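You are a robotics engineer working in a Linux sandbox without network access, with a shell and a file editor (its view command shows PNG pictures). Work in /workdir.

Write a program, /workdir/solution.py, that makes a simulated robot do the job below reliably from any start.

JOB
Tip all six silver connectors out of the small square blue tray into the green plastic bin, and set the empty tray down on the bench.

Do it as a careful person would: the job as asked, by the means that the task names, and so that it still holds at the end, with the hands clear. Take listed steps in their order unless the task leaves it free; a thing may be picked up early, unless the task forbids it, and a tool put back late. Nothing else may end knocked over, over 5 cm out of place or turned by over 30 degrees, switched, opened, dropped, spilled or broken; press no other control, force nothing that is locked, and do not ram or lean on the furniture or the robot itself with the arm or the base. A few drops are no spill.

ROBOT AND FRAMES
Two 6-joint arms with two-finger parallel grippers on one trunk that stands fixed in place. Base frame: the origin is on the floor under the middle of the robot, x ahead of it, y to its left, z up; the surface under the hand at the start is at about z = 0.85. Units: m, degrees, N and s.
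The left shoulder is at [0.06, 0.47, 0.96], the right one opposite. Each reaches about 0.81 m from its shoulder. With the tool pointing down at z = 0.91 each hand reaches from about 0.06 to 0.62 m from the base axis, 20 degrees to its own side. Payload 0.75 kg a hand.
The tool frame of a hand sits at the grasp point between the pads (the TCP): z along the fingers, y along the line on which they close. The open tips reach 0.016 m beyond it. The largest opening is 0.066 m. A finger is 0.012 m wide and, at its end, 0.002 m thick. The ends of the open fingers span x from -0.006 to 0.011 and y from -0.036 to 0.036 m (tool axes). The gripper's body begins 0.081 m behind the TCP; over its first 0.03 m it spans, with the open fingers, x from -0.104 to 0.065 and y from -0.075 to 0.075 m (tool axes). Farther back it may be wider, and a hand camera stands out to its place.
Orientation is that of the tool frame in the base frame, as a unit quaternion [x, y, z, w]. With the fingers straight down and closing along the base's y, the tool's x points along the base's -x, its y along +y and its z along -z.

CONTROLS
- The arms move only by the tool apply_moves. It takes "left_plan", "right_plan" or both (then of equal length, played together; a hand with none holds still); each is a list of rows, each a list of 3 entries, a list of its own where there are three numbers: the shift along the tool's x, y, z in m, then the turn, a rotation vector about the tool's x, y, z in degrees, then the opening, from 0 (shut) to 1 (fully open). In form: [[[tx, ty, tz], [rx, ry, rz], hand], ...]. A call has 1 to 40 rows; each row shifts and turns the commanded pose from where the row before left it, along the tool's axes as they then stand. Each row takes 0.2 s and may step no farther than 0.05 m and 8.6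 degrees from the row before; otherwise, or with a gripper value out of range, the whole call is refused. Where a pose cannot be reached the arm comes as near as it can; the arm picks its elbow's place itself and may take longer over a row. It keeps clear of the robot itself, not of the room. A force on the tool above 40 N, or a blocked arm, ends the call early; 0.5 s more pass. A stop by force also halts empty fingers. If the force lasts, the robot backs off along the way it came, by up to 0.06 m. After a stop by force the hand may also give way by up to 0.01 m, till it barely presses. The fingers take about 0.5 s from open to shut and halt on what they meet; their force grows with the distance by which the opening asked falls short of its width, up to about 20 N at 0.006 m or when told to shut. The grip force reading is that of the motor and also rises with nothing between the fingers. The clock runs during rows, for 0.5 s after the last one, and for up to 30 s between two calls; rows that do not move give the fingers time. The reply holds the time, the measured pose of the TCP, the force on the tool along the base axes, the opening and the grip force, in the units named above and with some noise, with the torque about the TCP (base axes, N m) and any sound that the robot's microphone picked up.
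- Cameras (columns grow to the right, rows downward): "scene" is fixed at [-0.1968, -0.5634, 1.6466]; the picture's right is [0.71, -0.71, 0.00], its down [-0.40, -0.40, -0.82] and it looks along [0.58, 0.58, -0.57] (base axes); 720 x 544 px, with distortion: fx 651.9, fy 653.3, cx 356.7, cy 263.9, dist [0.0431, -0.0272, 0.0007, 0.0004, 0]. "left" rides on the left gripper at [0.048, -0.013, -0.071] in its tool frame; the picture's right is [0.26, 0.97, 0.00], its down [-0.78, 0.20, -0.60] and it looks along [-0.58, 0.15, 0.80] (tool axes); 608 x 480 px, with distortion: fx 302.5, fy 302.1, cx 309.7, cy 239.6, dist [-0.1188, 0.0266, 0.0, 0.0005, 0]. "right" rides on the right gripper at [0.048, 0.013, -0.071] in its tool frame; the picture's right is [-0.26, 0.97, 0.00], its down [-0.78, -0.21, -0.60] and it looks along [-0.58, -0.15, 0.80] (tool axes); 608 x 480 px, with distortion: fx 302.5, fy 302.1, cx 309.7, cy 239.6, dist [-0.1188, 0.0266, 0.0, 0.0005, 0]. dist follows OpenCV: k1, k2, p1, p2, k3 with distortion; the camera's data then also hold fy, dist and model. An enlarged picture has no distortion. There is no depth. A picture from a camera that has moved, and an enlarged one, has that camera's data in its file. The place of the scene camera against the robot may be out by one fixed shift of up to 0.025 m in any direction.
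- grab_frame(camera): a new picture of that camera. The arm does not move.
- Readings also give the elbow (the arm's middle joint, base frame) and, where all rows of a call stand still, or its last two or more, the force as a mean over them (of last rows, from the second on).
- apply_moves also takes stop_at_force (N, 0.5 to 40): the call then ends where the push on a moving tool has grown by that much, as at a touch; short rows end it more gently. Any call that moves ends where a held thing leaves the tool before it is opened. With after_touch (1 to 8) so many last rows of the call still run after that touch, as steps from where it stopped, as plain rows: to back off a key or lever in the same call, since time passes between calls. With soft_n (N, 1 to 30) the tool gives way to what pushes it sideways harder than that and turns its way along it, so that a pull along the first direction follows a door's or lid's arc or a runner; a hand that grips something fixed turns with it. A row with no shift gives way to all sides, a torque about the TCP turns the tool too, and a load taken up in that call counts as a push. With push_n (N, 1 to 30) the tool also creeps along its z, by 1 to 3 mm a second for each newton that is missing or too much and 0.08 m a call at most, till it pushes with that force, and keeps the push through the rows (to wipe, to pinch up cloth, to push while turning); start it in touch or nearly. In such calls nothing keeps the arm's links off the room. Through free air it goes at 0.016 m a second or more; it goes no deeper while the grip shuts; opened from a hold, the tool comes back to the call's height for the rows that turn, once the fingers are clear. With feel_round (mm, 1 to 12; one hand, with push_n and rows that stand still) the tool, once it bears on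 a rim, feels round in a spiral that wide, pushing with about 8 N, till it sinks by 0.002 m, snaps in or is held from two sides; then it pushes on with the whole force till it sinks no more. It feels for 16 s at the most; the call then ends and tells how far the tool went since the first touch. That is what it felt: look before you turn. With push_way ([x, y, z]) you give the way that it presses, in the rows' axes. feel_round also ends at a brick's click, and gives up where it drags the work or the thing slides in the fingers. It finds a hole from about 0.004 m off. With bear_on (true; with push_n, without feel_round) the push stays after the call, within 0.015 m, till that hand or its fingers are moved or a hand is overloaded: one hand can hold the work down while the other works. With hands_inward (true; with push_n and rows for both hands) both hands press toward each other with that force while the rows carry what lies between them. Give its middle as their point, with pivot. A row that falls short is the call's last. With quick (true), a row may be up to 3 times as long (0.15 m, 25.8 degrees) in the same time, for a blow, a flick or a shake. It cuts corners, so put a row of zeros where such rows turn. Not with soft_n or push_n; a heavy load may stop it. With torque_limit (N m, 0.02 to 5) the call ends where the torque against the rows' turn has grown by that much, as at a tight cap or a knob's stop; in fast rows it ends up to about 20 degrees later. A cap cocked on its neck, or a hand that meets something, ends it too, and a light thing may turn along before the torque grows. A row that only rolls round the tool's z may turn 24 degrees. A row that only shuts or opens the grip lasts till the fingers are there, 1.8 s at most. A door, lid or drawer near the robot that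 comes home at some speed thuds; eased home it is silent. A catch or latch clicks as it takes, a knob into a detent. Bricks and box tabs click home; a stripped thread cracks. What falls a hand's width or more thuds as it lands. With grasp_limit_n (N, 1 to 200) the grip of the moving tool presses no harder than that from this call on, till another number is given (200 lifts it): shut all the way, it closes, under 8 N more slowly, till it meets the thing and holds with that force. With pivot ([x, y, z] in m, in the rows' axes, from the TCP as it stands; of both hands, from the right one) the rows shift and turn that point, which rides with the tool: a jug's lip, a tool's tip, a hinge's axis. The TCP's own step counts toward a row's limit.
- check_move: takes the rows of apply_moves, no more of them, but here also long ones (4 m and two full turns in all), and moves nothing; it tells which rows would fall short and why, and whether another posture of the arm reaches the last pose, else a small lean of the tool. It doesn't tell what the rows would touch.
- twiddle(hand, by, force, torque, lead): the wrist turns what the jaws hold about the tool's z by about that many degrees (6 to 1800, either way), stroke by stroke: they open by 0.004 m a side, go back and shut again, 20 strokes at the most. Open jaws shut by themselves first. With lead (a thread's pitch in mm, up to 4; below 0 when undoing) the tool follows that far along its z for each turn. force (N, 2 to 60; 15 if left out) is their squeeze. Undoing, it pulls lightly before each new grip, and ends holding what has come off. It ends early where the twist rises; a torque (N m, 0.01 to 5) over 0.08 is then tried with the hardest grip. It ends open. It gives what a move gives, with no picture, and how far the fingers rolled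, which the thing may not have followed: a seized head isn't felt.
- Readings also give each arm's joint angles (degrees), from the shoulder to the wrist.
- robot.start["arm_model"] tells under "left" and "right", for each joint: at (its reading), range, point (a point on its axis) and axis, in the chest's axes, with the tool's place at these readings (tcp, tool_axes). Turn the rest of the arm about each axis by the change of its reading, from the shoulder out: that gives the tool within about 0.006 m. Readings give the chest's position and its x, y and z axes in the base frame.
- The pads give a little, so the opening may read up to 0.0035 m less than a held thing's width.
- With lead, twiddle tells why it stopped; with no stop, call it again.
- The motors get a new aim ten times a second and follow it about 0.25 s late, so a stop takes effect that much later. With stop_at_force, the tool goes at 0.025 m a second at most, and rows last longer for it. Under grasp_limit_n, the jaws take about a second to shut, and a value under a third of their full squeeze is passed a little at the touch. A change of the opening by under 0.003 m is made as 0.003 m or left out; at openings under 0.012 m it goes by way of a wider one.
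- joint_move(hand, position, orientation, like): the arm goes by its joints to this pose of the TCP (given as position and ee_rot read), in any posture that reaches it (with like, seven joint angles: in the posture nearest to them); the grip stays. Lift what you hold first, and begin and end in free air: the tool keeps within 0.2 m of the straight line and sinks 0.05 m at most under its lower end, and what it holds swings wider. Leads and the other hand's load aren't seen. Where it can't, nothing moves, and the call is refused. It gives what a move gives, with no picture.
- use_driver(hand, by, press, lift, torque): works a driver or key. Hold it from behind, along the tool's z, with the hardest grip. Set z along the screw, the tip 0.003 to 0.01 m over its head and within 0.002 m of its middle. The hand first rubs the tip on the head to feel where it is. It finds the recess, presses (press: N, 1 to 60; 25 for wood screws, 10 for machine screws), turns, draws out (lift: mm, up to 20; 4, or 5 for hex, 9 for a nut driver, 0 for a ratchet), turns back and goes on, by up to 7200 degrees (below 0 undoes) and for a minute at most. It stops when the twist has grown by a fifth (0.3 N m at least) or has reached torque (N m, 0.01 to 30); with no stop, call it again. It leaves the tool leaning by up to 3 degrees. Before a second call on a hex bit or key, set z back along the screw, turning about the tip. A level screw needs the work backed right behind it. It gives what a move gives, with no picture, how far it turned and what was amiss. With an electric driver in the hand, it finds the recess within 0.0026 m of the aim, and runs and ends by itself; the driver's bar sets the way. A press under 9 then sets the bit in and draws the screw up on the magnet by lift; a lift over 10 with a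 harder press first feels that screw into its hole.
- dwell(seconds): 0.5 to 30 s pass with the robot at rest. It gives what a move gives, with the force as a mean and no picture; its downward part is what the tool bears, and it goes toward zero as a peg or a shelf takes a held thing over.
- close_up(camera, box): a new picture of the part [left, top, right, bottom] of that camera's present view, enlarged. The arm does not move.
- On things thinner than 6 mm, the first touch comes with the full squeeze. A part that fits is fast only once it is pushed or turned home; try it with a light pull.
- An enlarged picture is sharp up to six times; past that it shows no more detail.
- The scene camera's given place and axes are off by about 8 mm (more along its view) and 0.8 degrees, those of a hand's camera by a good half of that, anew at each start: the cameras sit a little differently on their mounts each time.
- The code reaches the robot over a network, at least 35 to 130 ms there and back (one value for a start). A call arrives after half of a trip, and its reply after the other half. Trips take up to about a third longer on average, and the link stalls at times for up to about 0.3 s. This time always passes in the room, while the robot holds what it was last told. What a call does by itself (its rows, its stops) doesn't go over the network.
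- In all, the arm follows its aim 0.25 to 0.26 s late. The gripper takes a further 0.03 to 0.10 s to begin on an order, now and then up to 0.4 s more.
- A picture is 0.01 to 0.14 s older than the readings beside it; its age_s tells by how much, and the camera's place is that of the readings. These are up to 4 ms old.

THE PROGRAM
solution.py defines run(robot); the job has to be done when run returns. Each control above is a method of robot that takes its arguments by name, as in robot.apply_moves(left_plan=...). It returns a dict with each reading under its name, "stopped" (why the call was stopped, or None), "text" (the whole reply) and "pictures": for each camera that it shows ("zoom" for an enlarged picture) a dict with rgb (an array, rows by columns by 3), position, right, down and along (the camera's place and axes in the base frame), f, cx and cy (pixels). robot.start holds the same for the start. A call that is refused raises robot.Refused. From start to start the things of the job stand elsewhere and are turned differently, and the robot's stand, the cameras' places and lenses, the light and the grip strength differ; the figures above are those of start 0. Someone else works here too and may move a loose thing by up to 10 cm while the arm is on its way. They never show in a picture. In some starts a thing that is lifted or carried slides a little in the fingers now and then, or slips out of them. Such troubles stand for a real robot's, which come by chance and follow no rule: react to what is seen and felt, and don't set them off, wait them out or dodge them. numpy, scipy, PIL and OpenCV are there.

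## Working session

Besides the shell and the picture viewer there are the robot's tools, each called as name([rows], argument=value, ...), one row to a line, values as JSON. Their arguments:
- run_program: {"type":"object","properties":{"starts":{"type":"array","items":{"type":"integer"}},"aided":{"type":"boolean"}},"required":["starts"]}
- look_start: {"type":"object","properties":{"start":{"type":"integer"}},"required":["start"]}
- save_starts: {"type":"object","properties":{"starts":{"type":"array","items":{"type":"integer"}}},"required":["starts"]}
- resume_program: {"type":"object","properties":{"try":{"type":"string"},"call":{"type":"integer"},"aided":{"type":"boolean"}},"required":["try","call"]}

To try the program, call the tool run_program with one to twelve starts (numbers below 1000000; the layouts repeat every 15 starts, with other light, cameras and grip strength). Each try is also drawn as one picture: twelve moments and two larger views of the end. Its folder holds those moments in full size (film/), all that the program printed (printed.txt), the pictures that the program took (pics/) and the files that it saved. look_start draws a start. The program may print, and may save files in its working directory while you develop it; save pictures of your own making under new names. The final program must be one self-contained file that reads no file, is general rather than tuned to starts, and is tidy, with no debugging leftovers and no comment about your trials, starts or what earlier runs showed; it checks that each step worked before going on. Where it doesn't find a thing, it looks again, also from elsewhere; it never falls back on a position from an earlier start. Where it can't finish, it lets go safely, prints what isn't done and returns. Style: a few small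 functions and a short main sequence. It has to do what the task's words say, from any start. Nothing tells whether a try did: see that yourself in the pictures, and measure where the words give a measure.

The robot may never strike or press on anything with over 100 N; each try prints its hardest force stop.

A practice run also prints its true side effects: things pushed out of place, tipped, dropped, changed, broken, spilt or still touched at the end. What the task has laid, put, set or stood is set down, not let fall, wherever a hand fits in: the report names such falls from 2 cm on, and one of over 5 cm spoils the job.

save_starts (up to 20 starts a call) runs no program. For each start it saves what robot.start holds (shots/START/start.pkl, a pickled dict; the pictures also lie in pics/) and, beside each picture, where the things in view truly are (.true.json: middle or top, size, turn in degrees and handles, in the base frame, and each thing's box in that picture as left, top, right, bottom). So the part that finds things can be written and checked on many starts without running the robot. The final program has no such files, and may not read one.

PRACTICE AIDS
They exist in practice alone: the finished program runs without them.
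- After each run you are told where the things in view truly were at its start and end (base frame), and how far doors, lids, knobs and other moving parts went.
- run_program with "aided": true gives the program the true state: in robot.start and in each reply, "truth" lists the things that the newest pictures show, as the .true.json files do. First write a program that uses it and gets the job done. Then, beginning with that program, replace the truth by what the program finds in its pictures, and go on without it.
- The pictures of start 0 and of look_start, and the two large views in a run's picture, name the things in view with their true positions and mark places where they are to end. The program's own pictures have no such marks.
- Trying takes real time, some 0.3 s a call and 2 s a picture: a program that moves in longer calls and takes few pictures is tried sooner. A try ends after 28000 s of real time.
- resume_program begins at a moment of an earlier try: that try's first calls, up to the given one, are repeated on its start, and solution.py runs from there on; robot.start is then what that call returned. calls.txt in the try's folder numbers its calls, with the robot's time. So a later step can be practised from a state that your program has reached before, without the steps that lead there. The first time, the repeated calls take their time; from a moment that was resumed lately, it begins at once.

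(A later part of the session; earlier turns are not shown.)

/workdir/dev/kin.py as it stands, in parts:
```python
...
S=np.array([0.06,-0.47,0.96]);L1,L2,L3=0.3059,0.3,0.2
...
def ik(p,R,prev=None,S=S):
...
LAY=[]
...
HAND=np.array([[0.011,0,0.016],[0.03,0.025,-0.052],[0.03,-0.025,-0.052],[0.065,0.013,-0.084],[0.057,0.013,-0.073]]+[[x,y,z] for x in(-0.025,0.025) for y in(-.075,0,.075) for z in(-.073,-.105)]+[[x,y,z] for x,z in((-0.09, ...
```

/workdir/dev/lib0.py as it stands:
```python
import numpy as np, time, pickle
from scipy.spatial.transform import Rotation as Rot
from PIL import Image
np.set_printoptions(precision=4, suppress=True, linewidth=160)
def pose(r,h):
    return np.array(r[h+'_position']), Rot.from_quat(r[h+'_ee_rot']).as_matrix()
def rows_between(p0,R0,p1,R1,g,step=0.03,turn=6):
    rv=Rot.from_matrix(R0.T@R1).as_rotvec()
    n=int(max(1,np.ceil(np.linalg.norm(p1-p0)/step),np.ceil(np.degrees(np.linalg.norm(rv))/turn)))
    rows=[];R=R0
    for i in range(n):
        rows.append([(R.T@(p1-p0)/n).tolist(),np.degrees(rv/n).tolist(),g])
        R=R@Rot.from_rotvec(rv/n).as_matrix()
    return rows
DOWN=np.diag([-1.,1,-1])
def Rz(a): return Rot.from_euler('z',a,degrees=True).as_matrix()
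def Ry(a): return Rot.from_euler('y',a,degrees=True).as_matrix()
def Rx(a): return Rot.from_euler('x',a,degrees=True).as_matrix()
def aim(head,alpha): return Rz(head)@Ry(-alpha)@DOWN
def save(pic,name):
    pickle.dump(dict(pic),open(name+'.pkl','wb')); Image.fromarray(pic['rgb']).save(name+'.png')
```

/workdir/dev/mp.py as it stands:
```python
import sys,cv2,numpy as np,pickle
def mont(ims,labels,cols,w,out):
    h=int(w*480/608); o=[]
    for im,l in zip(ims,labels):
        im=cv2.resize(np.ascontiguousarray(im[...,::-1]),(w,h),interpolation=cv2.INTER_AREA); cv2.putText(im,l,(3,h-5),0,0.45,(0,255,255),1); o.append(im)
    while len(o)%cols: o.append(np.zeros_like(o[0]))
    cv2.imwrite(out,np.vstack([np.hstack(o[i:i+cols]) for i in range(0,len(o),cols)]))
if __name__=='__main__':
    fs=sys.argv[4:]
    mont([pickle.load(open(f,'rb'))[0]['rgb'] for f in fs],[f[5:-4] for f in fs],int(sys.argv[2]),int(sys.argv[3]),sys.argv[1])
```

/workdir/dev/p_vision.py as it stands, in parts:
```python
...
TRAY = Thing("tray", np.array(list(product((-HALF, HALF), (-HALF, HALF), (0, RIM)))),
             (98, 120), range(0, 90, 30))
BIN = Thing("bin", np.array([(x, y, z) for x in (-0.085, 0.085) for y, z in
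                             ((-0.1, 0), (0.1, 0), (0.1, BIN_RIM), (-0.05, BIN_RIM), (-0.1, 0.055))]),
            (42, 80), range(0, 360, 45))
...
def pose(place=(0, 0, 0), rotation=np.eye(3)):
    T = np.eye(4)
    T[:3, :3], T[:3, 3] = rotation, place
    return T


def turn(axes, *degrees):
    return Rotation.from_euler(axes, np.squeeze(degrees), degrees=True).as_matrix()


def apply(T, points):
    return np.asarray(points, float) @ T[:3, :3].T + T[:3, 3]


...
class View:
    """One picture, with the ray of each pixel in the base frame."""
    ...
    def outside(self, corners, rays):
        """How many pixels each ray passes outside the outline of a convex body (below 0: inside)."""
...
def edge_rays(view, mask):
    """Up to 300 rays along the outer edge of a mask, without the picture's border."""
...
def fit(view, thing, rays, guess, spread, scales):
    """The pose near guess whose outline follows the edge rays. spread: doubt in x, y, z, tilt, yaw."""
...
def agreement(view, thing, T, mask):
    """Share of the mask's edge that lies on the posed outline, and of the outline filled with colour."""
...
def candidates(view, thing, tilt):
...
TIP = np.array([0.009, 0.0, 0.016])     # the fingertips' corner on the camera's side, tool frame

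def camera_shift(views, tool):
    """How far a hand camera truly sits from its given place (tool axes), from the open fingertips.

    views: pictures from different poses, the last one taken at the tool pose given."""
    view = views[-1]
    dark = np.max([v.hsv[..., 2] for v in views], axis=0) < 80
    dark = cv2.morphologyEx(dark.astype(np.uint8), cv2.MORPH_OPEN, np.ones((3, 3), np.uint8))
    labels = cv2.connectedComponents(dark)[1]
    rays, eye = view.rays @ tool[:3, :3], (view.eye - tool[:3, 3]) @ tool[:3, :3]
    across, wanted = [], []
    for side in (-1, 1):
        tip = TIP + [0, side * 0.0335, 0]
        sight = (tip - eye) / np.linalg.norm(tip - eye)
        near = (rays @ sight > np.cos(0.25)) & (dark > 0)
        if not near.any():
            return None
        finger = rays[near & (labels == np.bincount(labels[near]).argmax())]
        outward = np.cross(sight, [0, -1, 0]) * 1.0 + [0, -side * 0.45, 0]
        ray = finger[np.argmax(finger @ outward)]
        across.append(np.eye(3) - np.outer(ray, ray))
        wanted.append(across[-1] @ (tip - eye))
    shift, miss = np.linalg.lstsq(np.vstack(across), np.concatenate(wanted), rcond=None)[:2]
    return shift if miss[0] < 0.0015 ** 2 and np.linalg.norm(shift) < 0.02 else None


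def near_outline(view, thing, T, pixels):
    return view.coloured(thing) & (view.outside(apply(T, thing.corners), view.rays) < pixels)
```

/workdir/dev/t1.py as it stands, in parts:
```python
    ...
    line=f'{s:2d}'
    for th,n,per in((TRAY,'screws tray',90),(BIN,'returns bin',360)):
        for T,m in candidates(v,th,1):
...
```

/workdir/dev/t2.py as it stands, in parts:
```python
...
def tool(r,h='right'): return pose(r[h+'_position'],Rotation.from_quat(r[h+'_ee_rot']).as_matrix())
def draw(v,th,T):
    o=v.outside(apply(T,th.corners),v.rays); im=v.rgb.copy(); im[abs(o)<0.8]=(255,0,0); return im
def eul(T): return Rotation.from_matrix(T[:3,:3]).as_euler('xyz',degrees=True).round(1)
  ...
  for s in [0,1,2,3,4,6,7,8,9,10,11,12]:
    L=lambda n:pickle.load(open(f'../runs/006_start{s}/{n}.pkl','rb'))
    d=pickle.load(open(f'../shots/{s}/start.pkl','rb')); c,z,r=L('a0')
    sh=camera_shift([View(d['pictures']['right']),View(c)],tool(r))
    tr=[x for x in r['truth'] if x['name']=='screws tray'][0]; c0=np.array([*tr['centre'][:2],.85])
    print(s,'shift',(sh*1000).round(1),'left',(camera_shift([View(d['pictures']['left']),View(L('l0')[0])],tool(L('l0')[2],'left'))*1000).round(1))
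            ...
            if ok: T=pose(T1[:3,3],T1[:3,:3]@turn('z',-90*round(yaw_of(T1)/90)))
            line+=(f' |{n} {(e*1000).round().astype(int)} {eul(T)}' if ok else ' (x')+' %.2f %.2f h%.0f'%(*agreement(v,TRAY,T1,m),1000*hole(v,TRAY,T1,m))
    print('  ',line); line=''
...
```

View /workdir/dev/a.png

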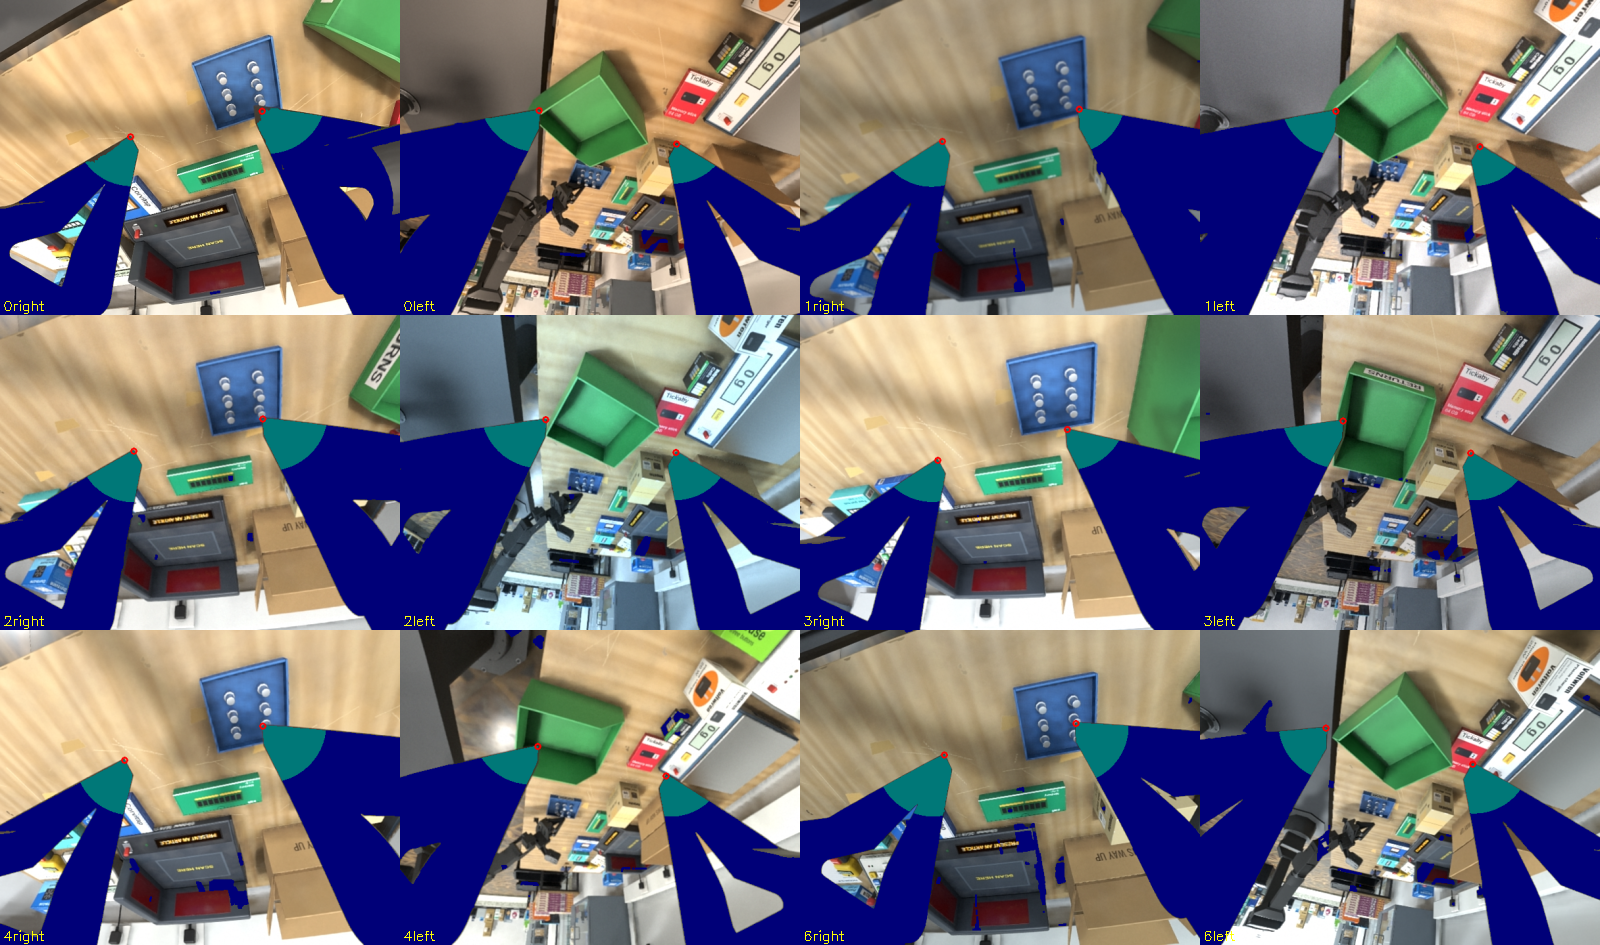

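```bash
cd /workdir/dev; python - <<'EOF'
import pickle,numpy as np
c,z,r=pickle.load(open('../runs/006_start0/a0.pkl','rb'))
print({k:(v if k not in('truth',) else '..') for k,v in z.items()})
print({k:(v if k not in('truth',) else '..') for k,v in r.items()})
print({k:v for k,v in c.items() if k!='rgb'})
d=pickle.load(open('../shots/0/start.pkl','rb'))
print(d.keys()); print(d['arm_model']['right'])
EOF
```

```text
{'stopped': None, 'text': 'taken', 'taken': '', 'truth': '..'}
{'stopped': None, 'text': "time: 3.1\nleft_position: [0.3006, 0.4699, 1.1589]\nleft_ee_rot: [-0.001, 1.0, 0.0, -0.001]\nleft_force: [-1.5, -0.4, -0.8]\nleft_wrist_torque: [0.02, 0.09, 0.06]\nleft_opening: 0.066\nleft_grip_force: 0.0\nleft_joint angles: [0.1, -19.4, 0.0, 90.8, 0.0, 108.8, 0.1]\nleft_elbow: [0.0168, 0.4699, 1.263]\nright_position: [0.2892, -0.1542, 1.0684]\nright_ee_rot: [-0.001, 0.999, -0.005, 0.043]\nright_force: [-7.1, -13.9, -7.4]\nright_wrist_torque: [-0.22, 0.25, 0.0]\nright_opening: 0.066\nright_grip_force: 0.0\nright_joint angles: [56.3, 4.4, 0.0, 83.1, -4.3, 90.3, 56.0]\nright_elbow: [0.1059, -0.4011, 1.255]\nright joints allow a turn about the tool's z of: [110.0, -230.0]\nchest position: [0.0001, -0.0001, 0.96]\nchest axes: [[1.0, 0.0, 0.0], [0.0, 1.0, 0.0], [0.0, 0.0, 1.0]]", 'time': 3.1, 'left_position': [0.3006, 0.4699, 1.1589], 'left_ee_rot': [-0.001, 1.0, 0.0, -0.001], 'left_force': [-1.5, -0.4, -0.8], 'left_wrist_torque': [0.02, 0.09, 0.06], 'left_opening': 0.066, 'left_grip_force': 0.0, 'left_joint angles': [0.1, -19.4, 0.0, 90.8, 0.0, 108.8, 0.1], 'left_elbow': [0.0168, 0.4699, 1.263], 'right_position': [0.2892, -0.1542, 1.0684], 'right_ee_rot': [-0.001, 0.999, -0.005, 0.043], 'right_force': [-7.1, -13.9, -7.4], 'right_wrist_torque': [-0.22, 0.25, 0.0], 'right_opening':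 0.066, 'right_grip_force': 0.0, 'right_joint angles': [56.3, 4.4, 0.0, 83.1, -4.3, 90.3, 56.0], 'right_elbow': [0.1059, -0.4011, 1.255], "right joints allow a turn about the tool's z of": [110.0, -230.0], 'chest position': [0.0001, -0.0001, 0.96], 'chest axes': [[1.0, 0.0, 0.0], [0.0, 1.0, 0.0], [0.0, 0.0, 1.0]], 'truth': '..'}
{'position': array([ 0.2358, -0.1398,  1.1347]), 'right': array([0.2545, 0.967 , 0.0116]), 'down': array([ 0.7234, -0.1983,  0.6612]), 'along': array([ 0.6417, -0.1599, -0.7501]), 'f': 302.5, 'cx': 309.7, 'cy': 239.6, 'fy': 302.1, 'dist': array([-0.1188,  0.0266,  0.    ,  0.0005,  0.    ]), 'model': 'radial', 'age_s': 0.12}
dict_keys(['stopped', 'text', 'time', 'left_position', 'left_ee_rot', 'left_force', 'left_wrist_torque', 'left_opening', 'left_grip_force', 'left_joint angles', 'left_elbow', 'right_position', 'right_ee_rot', 'right_force', 'right_wrist_torque', 'right_opening', 'right_grip_force', 'right_joint angles', 'right_elbow', 'chest position', 'chest axes', 'pictures', 'arm_model'])
{'at': [-0.01, -19.25, 0.0, 90.81, -0.1, 108.87, -0.16], 'range': [[-175.0, 175.0], [-104.0, 70.0], [0.0, 0.0], [2.0, 178.0], [-175.0, 175.0], [-105.0, 126.0], [-175.0, 175.0]], 'point': [[0.06, -0.47, -0.048], [0.06, -0.47, 0.0], [0.06, -0.47, 0.0], [0.0173, -0.47, 0.3029], [0.207, -0.47, 0.3661], [0.3019, -0.47, 0.3978], [0.3011, -0.4702, 0.293]], 'axis': [[0.0, 0.0, 1.0], [0.0001, 1.0, 0.0], [0.0, 0.0, 0.0], [0.0001, 1.0, 0.0], [0.9487, -0.0001, 0.3163], [0.0007, 1.0, -0.0017], [-0.0075, -0.0017, -1.0]], 'slides': [False, False, False, False, False, False, False], 'tcp': [0.3005, -0.4704, 0.198], 'tool_axes': [[-1.0, -0.0014, 0.0067], [-0.0014, 1.0, -0.0017], [-0.0067, -0.0017, -1.0]]}
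```

```bash
cd /workdir/dev; python - <<'EOF'
s=open('p_vision.py').read()
a=s.index('def camera_shift'); b=s.index('def near_outline')
s=s[:a]+'''def camera_shift(views, tool):
    """How far a hand camera truly sits from its given place (tool axes), from the open fingertips.

    views: pictures from different poses, the last one taken at the tool pose given."""
    view = views[-1]
    brightest = np.max([v.hsv[..., 2] for v in views], axis=0)
    rays, eye = view.rays @ tool[:3, :3], (view.eye - tool[:3, 3]) @ tool[:3, :3]
    across, wanted = [], []
    for side in (-1, 1):
        tip = TIP + [0, side * 0.0335, 0]
        sight = (tip - eye) / np.linalg.norm(tip - eye)
        near = rays @ sight > np.cos(0.25)
        dark = near & (brightest < np.percentile(brightest[near], [3, 50]) @ [0.6, 0.4])
        labels = cv2.connectedComponents(cv2.morphologyEx(dark.astype(np.uint8), cv2.MORPH_OPEN, np.ones((3, 3))))[1]
        finger = rays[labels == 1 + np.bincount(labels.ravel(), minlength=2)[1:].argmax()]
        if not len(finger):
            return None
        ray = finger[np.argmax(finger @ (np.cross(sight, [0, -1, 0]) - [0, side * 0.45, 0]))]
        across.append(np.eye(3) - np.outer(ray, ray))
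        wanted.append(across[-1] @ (tip - eye))
    shift, miss = np.linalg.lstsq(np.vstack(across), np.concatenate(wanted), rcond=None)[:2]
    return shift if miss[0] < 0.0012 ** 2 and np.linalg.norm(shift) < 0.02 else None


'''+s[b:]
open('p_vision.py','w').write(s)
EOF
python t2.py
```

```text
0 shift [ 3.4  5.4 -5.9] left [ 2.9 -2.3  5.3]
    |a0 [ 5 -9 -2] [-3.2  0.6  4.8] 0.80 0.85 h10 (x 0.56 0.22 h35 |a1 [7 1 5] [-4.5 -1.7  3.7] 0.69 0.90 h6 (x 0.36 0.63 h9
    |a2 [3 3 0] [-5.  -1.3  3.9] 0.51 0.86 |a3 [ 13  -1 -12] [-5.  -0.1  2.5] 0.23 0.88 |a4 tip[ -2.3 -55.2   8.1] [-7.   1.8  0. ] 0.39 0.92 |a5 tip[ -2.7 -49.7  12.1] [-5.6  6.1 -2.4] 0.36 0.91
1 shift [ 3.4 -4.2  2.9] left [-0.2 -1.5 10. ]
    |a0 [  3 -10   0] [-1.8  1.1  0.5] 0.96 0.92 h6 (x 0.58 0.83 h1 |a1 [ 7 -1  5] [-1.  -1.1  0.3] 0.95 0.94 h5 (x 0.56 0.21 h21 (x 0.55 0.74 h7
    |a2 [6 0 3] [-1.3 -1.1  0.5] 0.57 0.91 |a3 [9 0 0] [ 0.8 -1.5  0.7] 0.43 0.91 |a4 tip[  1.3 -48.5   5.2] [-2.  -0.4 -0.7] 0.46 0.94 |a5 tip[  1.9 -51.1   7.1] [-3.3  3.1 -1.4] 0.43 0.94
2 shift [ 0.6  2.4 -2.5] left [ 2.1 -2.7 -1.2]
    |a0 [ -6 -10  -4] [-1.   3.6 -2.2] 0.88 0.89 h6 |a1 [  9 -19  -4] [ 0.1  0.9 -4.1] 0.74 0.92 h6 (x 0.68 0.76 h9
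    |a2 [ 12 -16  -1] [ 0.1  0.3 -4.3] 0.69 0.92 |a3 [ 12 -13  -1] [-0.3 -0.1 -4.1] 0.46 0.90 |a4 tip[  6.1 -38.   21.4] [-0.  -0.4 -4.2] 0.48 0.86 |a5 tip[  3.1 -45.   23.2] [-1.   5.9 -7.1] 0.32 0.89
3 shift [ 6.3  1.3 -1. ] left [ 3.9 -1.5 -2.8]
    |a0 [-10   7   4] [ 2.4  3.1 -1.4] 1.00 0.92 h6 |a1 [-9  0 -3] [ 2.6  2.6 -1.9] 0.85 0.92 h5 (x 0.66 0.75 h8
    |a2 [-5 -1  0] [ 2.1  2.5 -2.2] 0.53 0.92 |a3 [ 3 -3 -3] [ 3.3 -0.7 -0.8] 0.43 0.90 |a4 tip[  4.7 -40.7  22.5] [-0.6 -1.6  1.6] 0.39 0.93 |a5 tip[ 10.5 -49.7  21.8] [ 2.6 -0.  -3.7] 0.39 0.91
4 shift [-3.7  2.4  2. ] left [ 7.8 -3.  -3.1]
    |a0 [-3  1  1] [ 0.3  2.  -0.1] 0.85 0.85 h12 |a1 [ 0 -4 -3] [ 0.3  0.7 -0.6] 0.81 0.91 h6 (x 0.67 0.76 h8
    |a2 [ 1 -3 -2] [ 0.3  0.5 -0.8] 0.60 0.88 |a3 [11 -5 -5] [ 0.4 -0.3 -0.5] 0.43 0.86 |a4 tip[-14.8 -41.2  25.5] [ 3.2  0.3 -0.5] 0.26 0.83 |a5 tip[ -7.3 -42.3  30.5] [ 5.4  1.4 -0.7] 0.32 0.85
6 shift [-1.4 -4.5 -5.4] left [-1.7  2.9  6.4]
    |a0 [16  3  6] [-1.2 -1.7 -2.6] 0.82 0.85 h16 (x 0.47 0.14 h41 |a1 [-8 26  9] [ 3.2 -1.8  1.9] 0.84 0.91 h5 (x 0.68 0.78 h8
    |a2 [ 1 23 -1] [ 2.9 -2.7  2.1] 0.54 0.88 |a3 [38 24 -3] [3.6 5.1 3.7] 0.29 0.77 |a4 tip[-46.1 -74.4  16.6] [7.  7.1 5.7] 0.11 0.71 |a5 tip[-41.4 -75.9  28. ] [ 3.2 10.5  5.4] 0.50 0.81
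7 shift [-2.5 -0.8  2.9] left [-0.7  1.1  4.5]
    |a0 [ 1 -7 -2] [-1.2  2.1 -1.1] 0.92 0.88 h9 |a1 [ 3 -3 -2] [-0.1 -0.1 -0.7] 0.91 0.90 h6 (x 0.67 0.76 h8
    |a2 [ 3 -2 -1] [-0.2  0.2 -0.7] 0.51 0.88 |a3 [ 7 -2 -3] [ 0.   0.2 -0.8] 0.43 0.86 |a4 tip[  7.9 -42.7  24.6] [ 3.5 -1.2 -3.2] 0.15 0.80 |a5 tip[ -0.3 -47.3  29.4] [-2.8  2.8 -0.8] 0.23 0.86
8 shift [ 6.5  6.9 -5.5] left [-2.5 -5.4 -3. ]
    |a0 [-17 -11  -4] [-0.9  4.9  1.1] 1.00 0.92 h6 |a1 [ 10 -29  -6] [-2.3  1.1 -3.1] 0.99 0.94 h6 (x 0.57 0.77 h10
    |a2 [ 13 -24  -2] [-2.2  0.2 -3.3] 0.79 0.93 |a3 [ 13 -22  -2] [-1.7  0.  -3. ] 0.70 0.93 |a4 tip[ -1.2 -23.9  21. ] [-1.4 -0.4 -3. ] 0.64 0.92 |a5 tip[  0.1 -29.1  37.8] [-2.4  0.8 -3.1] 0.80 0.87
9 shift [ 1.3 -6.2  1.2] left [-3.6  1.8  1.4]
    |a0 [ 5 10  3] [-0.3 -1.   3.7] 0.89 0.86 h10 |a1 [-14  15  -1] [-1.8 -0.9  5.4] 0.78 0.87 h6 (x 0.42 0.74 h10
    |a2 [-4 14 -9] [-2.4 -1.9  5.6] 0.45 0.84 |a3 [ -5   9 -20] [-3.2 -1.5  5.8] 0.28 0.77 |a4 tip[ 10.5 -56.   13.5] [-4.8 -1.7  6.5] 0.34 0.88 |a5 tip[  7.4 -50.3  16.8] [-8.5  0.7  4.9] 0.19 0.91
10 shift [ 1.9  2.4 -2.4] left [-9.6 -0.6  6.1]
    |a0 [1 4 2] [-0.6  0.2  4.7] 0.90 0.90 h8 (x 0.55 0.21 h35 |a1 [-6  5  0] [-3.1 -0.   4.4] 0.87 0.91 h6 (x 0.53 0.71 h7
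    |a2 [-8  5 -3] [-3.3  0.2  4.5] 0.52 0.88 |a3 [-3  3 -6] [-3.  -2.3  5.6] 0.49 0.87 |a4 tip[ 10.6 -54.9  10. ] [-2.   0.6  3.9] 0.40 0.91 |a5 tip[ 10.9 -54.7   9. ] [-3.9  5.2  2.6] 0.27 0.93
11 shift [ 1.5 -1.8 -5.5] left [ 4.1 -1.2 -8.1]
    |a0 [-1 11  2] [0.7 0.5 2.7] 0.85 0.85 h12 |a1 [-14   9  -5] [-0.8  1.4  3.4] 0.69 0.86 h7 (x 0.54 0.68 h8
    |a2 [  2   5 -15] [-1.4 -2.3  4. ] 0.39 0.83 |a3 [ -2  -1 -26] [-3.1 -1.7  4. ] 0.22 0.82 |a4 tip[  5.1 -49.4  20.4] [-3.  -2.1  6.2] 0.32 0.88 |a5 tip[  6.9 -46.5  21.9] [-4.9 -0.9  3.1] 0.29 0.87
12 shift [-4.1 -0.9  1.7] left [ 2.   1.8 -7.7]
    |a0 [11 -7  2] [-1.7 -0.3 -0.9] 0.84 0.85 h15 |a1 [ 2 12  9] [ 1.2 -1.4  1.5] 0.90 0.92 h6 (x 0.55 0.72 h7
    |a2 [14 10 -3] [ 0.7 -5.2  2.5] 0.45 0.87 |a3 [ 25   9 -16] [ 1.1 -6.4  2.7] 0.31 0.84 |a4 tip[ -9.3 -49.2  19. ] [ 3.5 -1.6  2.3] 0.23 0.91 |a5 tip[ -6.7 -39.2  19.9] [ 2.4  4.9 -1.5] 0.34 0.92
```

View /workdir/dev/a.png

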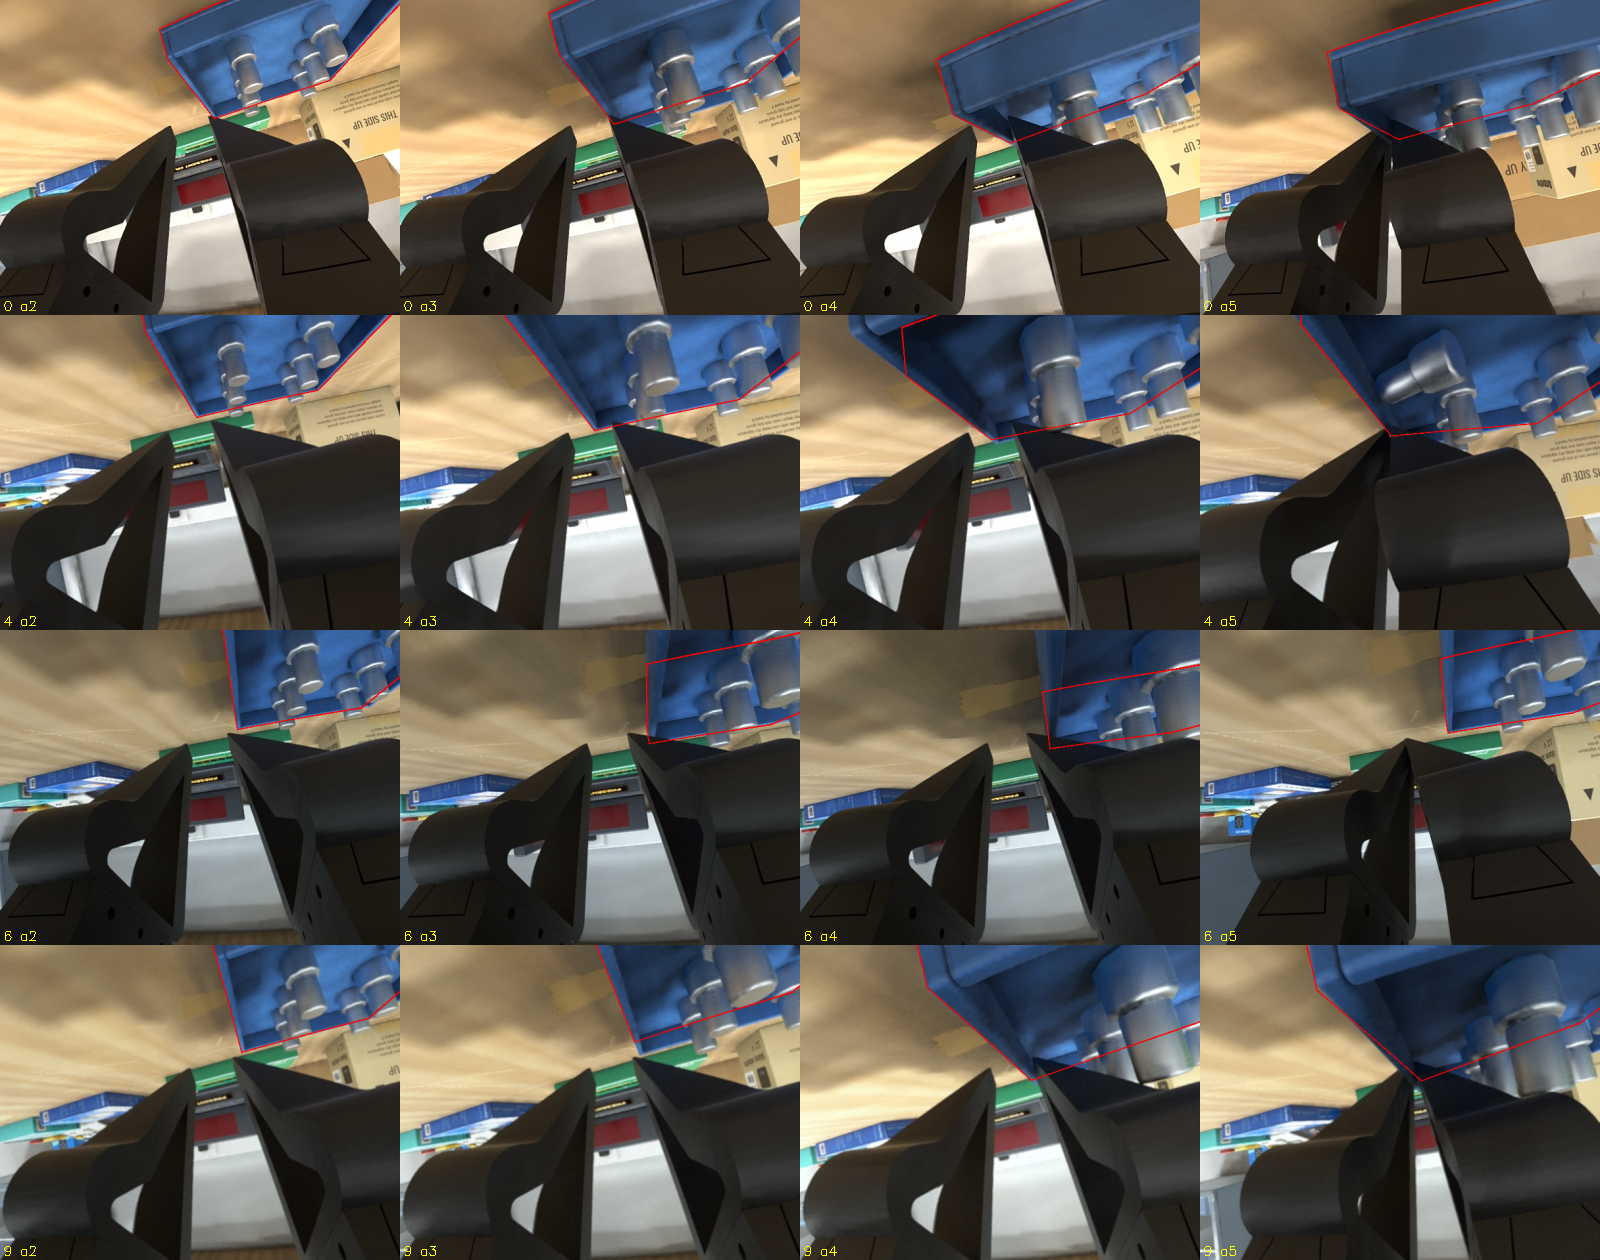

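```bash
cd /workdir; cut -c1-230 runs/006_start4/log.txt | head -14; echo; cut -c1-230 runs/006_start0/log.txt | head -14; cat runs/006_start4/calls.txt | cut -c1-200 | head -24
```

```text
look 2.4 err [-3. -3. -1.] None 0.066 [([0.55, -0.25, 0.858], -180.0, 0, [194.0, 55.0, -102.0])] [([0.483, 0.092], 89.0)] []
pre 4.7 err [ 5.  2. -6.] None 0.0202 [([0.55, -0.25, 0.858], -180.0, 0, [88.0, 52.0, -99.0])] [([0.483, 0.092], 89.0)] []
pre2 6.0 err [-5.  1.  7.] None 0.0202 [([0.55, -0.25, 0.858], -180.0, 0, [38.0, 52.0, -59.0])] [([0.483, 0.092], 89.0)] []
pre3 7.3 err [2. 0. 1.] None 0.0202 [([0.55, -0.25, 0.858], -180.0, 0, [1.0, 53.0, -37.0])] [([0.483, 0.092], 89.0)] []
down 8.8 err [ 8.  1. 17.] None 0.02 [([0.55, -0.25, 0.858], 180.0, 0, [-6.0, 52.0, -25.0])] [([0.483, 0.092], 89.0)] []
shut 10.6 err [ 1.  0. -2.] None 0.0018 [([0.548, -0.245, 0.858], -179.0, 0, [-9.0, 57.0, -23.0])] [([0.483, 0.092], 89.0)] []
lift 12.2 err [ -9.  -0. -37.] None 0.0018 [([0.537, -0.248, 0.86], -179.0, 2, [-6.0, 56.0, -24.0])] [([0.483, 0.092], 89.0)] []
left 15.3 err [-12.  14.  -7.] None 0.0018 [([0.538, -0.248, 0.861], -179.0, 3, [-6.0, 55.0, -25.0])] [([0.483, 0.092], 89.0)] []
lift2 17.6 err [-1. -1. -4.] None 0.0018 [([0.548, -0.249, 0.997], -179.0, 9, [-5.0, 54.0, -30.0])] [([0.483, 0.092], 89.0)] []
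over 20.8 err [  6. -17.  27.] stopped in row 10 (right hand): the held thing left the tool; the commanded pose is now the measured one 0.0 [([0.535, -0.049, 0.858], 180.0, 0, [-1.0, -27.0, -178.0])] [([0.483, 0.099], 90.0)] []
pour(30, 38) 23.3 err [-0. -2.  6.] None 0.0 [([0.535, -0.049, 0.858], 180.0, 0, [-44.0, 36.0, -203.0])] [([0.483, 0.099], 90.0)] []
    [0.86, 0.86, 0.86, 0.86, 0.865, 0.867]
pour(60, 33) 25.9 err [-2.  2. -1.] None 0.0 [([0.535, -0.049, 0.858], 180.0, 0, [-62.0, 141.0, -202.0])] [([0.483, 0.099], 90.0)] []
    [0.86, 0.86, 0.86, 0.86, 0.865, 0.867]

look 3.1 err [-1. -4. -2.] None 0.066 [([0.35, -0.1, 0.858], -180.0, 0, [192.0, 56.0, -105.0])] [([0.295, 0.132], -40.0)] []
pre 5.4 err [3. 6. 5.] None 0.0199 [([0.35, -0.1, 0.858], -180.0, 0, [89.0, 46.0, -112.0])] [([0.295, 0.132], -40.0)] []
pre2 6.8 err [-1.  1.  2.] None 0.0199 [([0.35, -0.1, 0.858], -180.0, 0, [34.0, 53.0, -53.0])] [([0.295, 0.132], -40.0)] []
pre3 7.9 err [-1. -5. -6.] None 0.0199 [([0.35, -0.1, 0.858], -180.0, 0, [5.0, 59.0, -29.0])] [([0.295, 0.132], -40.0)] []
down 9.5 err [5. 2. 9.] None 0.0195 [([0.354, -0.097, 0.858], 180.0, 0, [1.0, 54.0, -17.0])] [([0.295, 0.132], -40.0)] []
shut 11.2 err [0. 2. 1.] None 0.0036 [([0.354, -0.103, 0.858], 180.0, 0, [2.0, 46.0, -17.0])] [([0.295, 0.132], -40.0)] []
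lift 12.7 err [ -7.  -5. -27.] None 0.0025 [([0.35, -0.109, 0.87], 176.0, 1, [6.0, 48.0, -14.0])] [([0.295, 0.132], -40.0)] []
left 15.8 err [-2.  2. -2.] None 0.0025 [([0.35, -0.108, 0.872], 175.0, 1, [5.0, 48.0, -14.0])] [([0.295, 0.132], -40.0)] []
lift2 18.0 err [ 0. -2. -3.] None 0.0025 [([0.357, -0.102, 1.008], 176.0, 4, [5.0, 51.0, -13.0])] [([0.295, 0.132], -40.0)] []
over 20.4 err [ 0. -3. 20.] None 0.0025 [([0.318, 0.082, 1.021], -141.0, 7, [6.0, 53.0, -8.0])] [([0.295, 0.132], -40.0)] []
pour(30, 38) 23.1 err [ 3.  0. -1.] None 0.0025 [([0.33, 0.098, 1.023], -120.0, 18, [7.0, 54.0, -7.0])] [([0.295, 0.132], -40.0)] []
    [1.023, 1.024, 1.026, 1.036, 1.038, 1.039]
pour(60, 33) 25.5 err [-0. -0. -0.] None 0.0025 [([0.325, 0.116, 1.042], -102.0, 43, [8.0, 55.0, -8.0])] [([0.295, 0.132], -40.0)] []
    [1.017, 1.019, 1.02, 1.027, 1.028, 1.03]
1 2.4 s apply_moves
2 2.5 s grab_frame
3 4.7 s apply_moves
4 4.8 s grab_frame
5 6.0 s apply_moves
6 6.2 s grab_frame
7 7.3 s apply_moves
8 7.4 s grab_frame
9 8.8 s apply_moves
10 8.9 s grab_frame
11 10.6 s apply_moves
12 12.2 s apply_moves
13 12.3 s grab_frame
14 15.3 s apply_moves
15 15.4 s grab_frame
16 17.6 s apply_moves
17 20.8 s apply_moves
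18 20.9 s grab_frame
19 23.3 s apply_moves
20 25.9 s apply_moves
21 28.5 s apply_moves
22 30.5 s apply_moves
23 31.8 s apply_moves
24 33.0 s apply_moves
```

```bash
cd /workdir/dev; cat > plan2.py <<'EOF'
from kin import *
import itertools
G=aim(0,50); TIP=np.array([0.009,0,0.016]); grip=np.array([0.004,-0.0533,0.005])
T=lambda P:(np.asarray(P,float)-grip)@G+TIP
g=np.linspace(-.055,.055,3)
pts=np.vstack([T([[u,v,n] for u in g for v in g for n in(0,.016)]),HAND])
def path(b,off,pitch,lipx=0.0,top=125):
    rad=np.degrees(np.arctan2(b[1]-S[1],b[0]-S[0])); prev=None; out=[]
    lip=T([lipx,0.05,0.016])
    for th in np.linspace(0,top,11):
        Rt=Rx(-th)@Ry(0); Rt=Ry(pitch*np.sin(np.radians(min(th,90))))@Rt
        z=Rt@G[:,2]; hd=np.degrees(np.arctan2(z[1],z[0]))
        R=Rz(rad+off-hd)@Rt@G
        h=0.98-((pts-lip)@R.T)[:,2].min()
        p=np.array([b[0],b[1],h])-R@lip
        q,d=ik(p,R,prev); prev=q if q is not None else prev
        out.append((th,np.degrees(np.arcsin(-R[2,2])),h-.85,d,q))
    return out
if __name__=='__main__':
  for k in (0,1):
   b=LAY[k][1]; print(b,np.hypot(*(b[:2]-S[:2])))
   for off,pitch in((-25,0),(-25,10),(-15,10)):
    print(off,pitch)
    for o in path(b,off,pitch): print('  th %3d e %3d lip %.3f d %.3f'%o[:4],None if o[4] is None else o[4].round(0))
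EOF
python plan2.py
```

```text
[0.295 0.132 0.905] 0.6462422146532986
-25 0
  th   0 e  40 lip 0.146 d 0.493 [ 65.  23.  82. -33.  31.  44.]
  th  12 e  38 lip 0.147 d 0.515 [ 65.  26.  75. -30.  34.  23.]
  th  25 e  35 lip 0.147 d 0.529 [ 66.  27.  70. -33.  35.  10.]
  th  37 e  30 lip 0.146 d 0.532 [ 68.  28.  68. -40.  33.   3.]
  th  50 e  24 lip 0.144 d 0.527 [ 71.  27.  71. -54.  31.   4.]
  th  62 e  17 lip 0.142 d 0.515 [ 73.  26.  75. -74.  29.  13.]
  th  75 e   9 lip 0.139 d 0.502 [ 76.  26.  80. -97.  32.  25.]
  th  87 e   1 lip 0.136 d 0.489 [  79.   27.   84. -114.   39.   33.]
  th 100 e  -6 lip 0.135 d 0.481 [  82.   29.   86. -125.   49.   35.]
  th 112 e -14 lip 0.139 d 0.481 [  84.   33.   86. -133.   58.   31.]
  th 125 e -21 lip 0.174 d 0.491 [  86.   35.   83. -136.   64.   21.]
-25 10
  th   0 e  40 lip 0.146 d 0.493 [ 65.  23.  82. -33.  31.  44.]
  th  12 e  40 lip 0.149 d 0.524 [ 65.  27.  72. -26.  38.  19.]
  th  25 e  39 lip 0.151 d 0.547 [ 66.  30.  62. -25.  42.   1.]
  th  37 e  36 lip 0.151 d 0.558 [ 68.  32.  57. -29.  43. -12.]
  th  50 e  30 lip 0.151 d 0.558 [ 70.  32.  57. -36.  40. -18.]
  th  62 e  24 lip 0.150 d 0.549 [ 73.  31.  61. -50.  36. -17.]
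  th  75 e  17 lip 0.148 d 0.534 [ 76.  29.  68. -69.  33.  -9.]
  th  87 e   9 lip 0.145 d 0.519 [ 79.  29.  74. -92.  35.   4.]
  th 100 e   1 lip 0.144 d 0.506 [  82.   30.   78. -109.   41.   12.]
  th 112 e  -6 lip 0.144 d 0.499 [  84.   33.   80. -121.   49.   14.]
  th 125 e -13 lip 0.155 d 0.502 [  86.   36.   80. -128.   57.    9.]
-15 10
  th   0 e  39 lip 0.146 d 0.503 [ 61.  25.  79. -13.  26.  17.]
  th  12 e  40 lip 0.149 d 0.533 [ 62.  29.  68. -11.  35.  -3.]
  th  25 e  39 lip 0.151 d 0.554 [ 63.  32.  59. -11.  40. -18.]
  th  37 e  36 lip 0.151 d 0.562 [ 65.  33.  55. -15.  39. -30.]
  th  50 e  30 lip 0.151 d 0.558 [ 67.  32.  57. -21.  34. -37.]
  th  62 e  24 lip 0.150 d 0.543 [ 70.  29.  64. -36.  27. -35.]
  th  75 e  17 lip 0.148 d 0.523 [ 73.  27.  72. -64.  21. -17.]
  th  87 e   9 lip 0.145 d 0.502 [  76.   25.   79. -102.   22.   12.]
  th 100 e   1 lip 0.144 d 0.484 [  79.   26.   85. -125.   31.   26.]
  th 112 e  -6 lip 0.144 d 0.473 [  81.   28.   89. -137.   42.   28.]
  th 125 e -13 lip 0.155 d 0.471 [  83.   30.   89. -142.   52.   23.]
[0.293 0.222 0.905] 0.7301732671085678
-25 0
  th   0 e  39 lip 0.146 d 0.572 [ 68.  42.  50. -25.  43.  33.]
  th  12 e  38 lip 0.147 d 0.594 [ 68.  49.  34. -22.  50.  13.]
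  th  25 e  35 lip 0.147 d 0.607 None
  th  37 e  30 lip 0.146 d 0.610 None
  th  50 e  24 lip 0.144 d 0.605 None
  th  62 e  17 lip 0.142 d 0.594 [ 75.  49.  34. -50.  37. -16.]
  th  75 e   9 lip 0.139 d 0.581 [ 78.  46.  44. -72.  33.  -3.]
  th  87 e   1 lip 0.136 d 0.569 [ 80.  45.  51. -97.  34.  11.]
  th 100 e  -6 lip 0.135 d 0.562 [  83.   46.   55. -115.   40.   19.]
  th 112 e -14 lip 0.139 d 0.561 [  84.   49.   56. -126.   48.   19.]
  th 125 e -21 lip 0.174 d 0.571 [  86.   52.   50. -131.   52.    9.]
-25 10
  th   0 e  39 lip 0.146 d 0.572 [ 68.  42.  50. -25.  43.  33.]
  th  12 e  40 lip 0.149 d 0.602 [ 68.  53.  25. -19.  57.   9.]
  th  25 e  39 lip 0.151 d 0.624 None
  th  37 e  36 lip 0.151 d 0.636 None
  th  50 e  30 lip 0.151 d 0.635 None
  th  62 e  24 lip 0.150 d 0.627 None
  th  75 e  17 lip 0.148 d 0.613 None
  th  87 e   9 lip 0.145 d 0.597 [ 80.  53.  31. -65.  37. -29.]
  th 100 e   1 lip 0.144 d 0.585 [ 83.  50.  41. -90.  36. -13.]
  th 112 e  -6 lip 0.144 d 0.579 [  85.   51.   46. -108.   40.   -5.]
  th 125 e -13 lip 0.155 d 0.581 [  86.   55.   44. -119.   45.   -7.]
-15 10
  th   0 e  39 lip 0.146 d 0.582 [ 65.  46.  44. -10.  42.  13.]
  th  12 e  40 lip 0.149 d 0.612 None
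  th  25 e  39 lip 0.151 d 0.632 None
  th  37 e  36 lip 0.151 d 0.640 None
  th  50 e  30 lip 0.151 d 0.635 None
  th  62 e  24 lip 0.150 d 0.621 None
  th  75 e  17 lip 0.148 d 0.602 [ 75.  53.  25. -33.  35. -51.]
  th  87 e   9 lip 0.145 d 0.581 [ 78.  45.  44. -65.  23. -28.]
  th 100 e   1 lip 0.144 d 0.564 [  80.   43.   54. -104.   24.    1.]
  th 112 e  -6 lip 0.144 d 0.553 [  82.   44.   59. -126.   32.   14.]
  th 125 e -13 lip 0.155 d 0.552 [  84.   46.   60. -136.   40.   13.]
```

```bash
cd /workdir/dev; cat > t4.py <<'EOF'
from p_vision import *
from t2 import tool,draw,eul
from mp import mont
import pickle,time
np.set_printoptions(precision=3,suppress=True,linewidth=170)
def aim(h,a): return turn('ZY',h,-a)@np.diag([-1.,1,-1])
G=aim(0,50); GRIP=pose(np.array([0.004,-0.0533,0.006])-G@TIP,G)
ims=[];labs=[]
for s in [0,1,2,3,4,6,7,8,9,10,11,12]:
    L=lambda n:pickle.load(open(f'../runs/006_start{s}/{n}.pkl','rb'))
    d=pickle.load(open(f'../shots/{s}/start.pkl','rb')); c,z,r=L('l0')
    sh=camera_shift([View(d['pictures']['left']),View(c)],tool(r,'left'))
    tr=lambda n:[x for x in z['truth'] if x['name']==n][0]
    b0=np.array([*tr('returns bin')['centre'][:2],.85]); line=f'{s:2d}'
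    v=View(c,tool(r,'left')[:3,:3]@sh)
    for T1,m in candidates(v,BIN,4):
        e=T1[:3,3]-b0; ok=np.linalg.norm(e)<.08
        if ok: B=T1
        line+=(f' bin {(e*1000).round().astype(int)} {eul(T1@pose(rotation=turn("z",-tr("returns bin")["yaw"])))}' if ok else ' (x')+' %.2f %.2f'%agreement(v,BIN,T1,m)
    c,z,r=L('l1'); v=View(c,tool(r,'left')[:3,:3]@sh)
    B=fit(v,BIN,edge_rays(v,near_outline(v,BIN,B,15)),B,(.01,.01,.01,2,2),(5,1.5))
    line+=' | %.2f %.2f'%agreement(v,BIN,B,near_outline(v,BIN,B,5))
    im=draw(v,BIN,B)
    if r['right_opening']>.001:
        T=tool(r)@np.linalg.inv(GRIP); T0=T
        T=fit(v,TRAY,edge_rays(v,near_outline(v,TRAY,T,40)),T,(.03,.03,.03,5,5),(15,5))
        T=fit(v,TRAY,edge_rays(v,near_outline(v,TRAY,T,8)),T,(.02,.02,.02,5,5),(3,1.5))
        fix=Rotation.align_vectors([[0,0,1]],[B[:3,2]])[0].as_matrix()
        rel=fix@(apply(T,[0,0,.008])-B[:3,3]); true=np.array(tr('screws tray')['centre'])-b0
        line+=f' rel err {((rel-true)*1000).round().astype(int)} blind {((apply(T0,[0,0,.008])-b0-true)*1000).round().astype(int)} tilt {np.degrees(np.arccos((fix@T[:3,2])[2])):.0f}/{tr("screws tray")["tilt"]}'+' %.2f %.2f'%agreement(v,TRAY,T,near_outline(v,TRAY,T,5))
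        im[abs(v.outside(apply(T,TRAY.corners),v.rays))<.8]=(255,255,0)
    ims.append(im[:380,60:540]);labs.append(str(s))
    print(line)
mont(ims,labs,4,400,'a.png')
EOF
python t4.py
```

```text
 0 bin [ -6 -31   4] [-0.4  0.4 -2. ] 0.68 0.95 | 0.67 0.93 rel err [4 8 5] blind [-2 -2 -8] tilt 10/7 0.47 0.75
 1 bin [-11  -2  -2] [-0.8  2.6 -0.7] 0.74 0.93 | 0.62 0.87 rel err [ 7 50 58] blind [ 3 -3 -7] tilt 26/4 0.38 0.52
 2 bin [11  1 -5] [ 2.  -0.6  2.3] 1.00 0.98 | 0.97 0.98
 3 bin [-17 -12  14] [-2.1  0.9 -1.5] 0.74 0.90 | 0.86 0.91
 4 (x 1.00 0.97 bin [-61  -7   9] [ -8.7  -3.1 -89.3] 0.58 0.90 | 0.43 0.92
 6 bin [10 -9  6] [-0.5 -3.2 -2.5] 1.00 0.99 | 0.99 0.98
 7 bin [-22 -16  17] [-4.2  3.8  0.1] 0.84 0.94 (x 0.50 0.19 | 0.65 0.83 rel err [  0 -10  -6] blind [ 8  4 12] tilt 9/10 0.85 0.86
 8 bin [ 2  9 -2] [ 1.8 -0.3  2.7] 0.90 0.96 | 0.89 0.97
 9 bin [-8  2 -7] [-0.5 -3.4 -5.4] 0.92 0.98 | 0.91 0.96 rel err [ 4 42 56] blind [ 2 17  1] tilt 22/3 0.41 0.56
10 bin [-24   1   6] [-0.5  2.5 -2.8] 0.82 0.93 | 0.71 0.90 rel err [ 4 37 48] blind [2 5 0] tilt 22/3 0.39 0.59
11 bin [ -3  22 -13] [ 4.7  0.5 -0.8] 0.90 0.95 | 0.77 0.91 rel err [ 6 41 49] blind [ 4 12  6] tilt 23/1 0.43 0.59
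12 bin [ 4 11 -3] [1.8 2.  2.4] 0.78 0.96 | 0.80 0.95 rel err [ 3 -2 -1] blind [1 8 0] tilt 7/1 0.66 0.87
```

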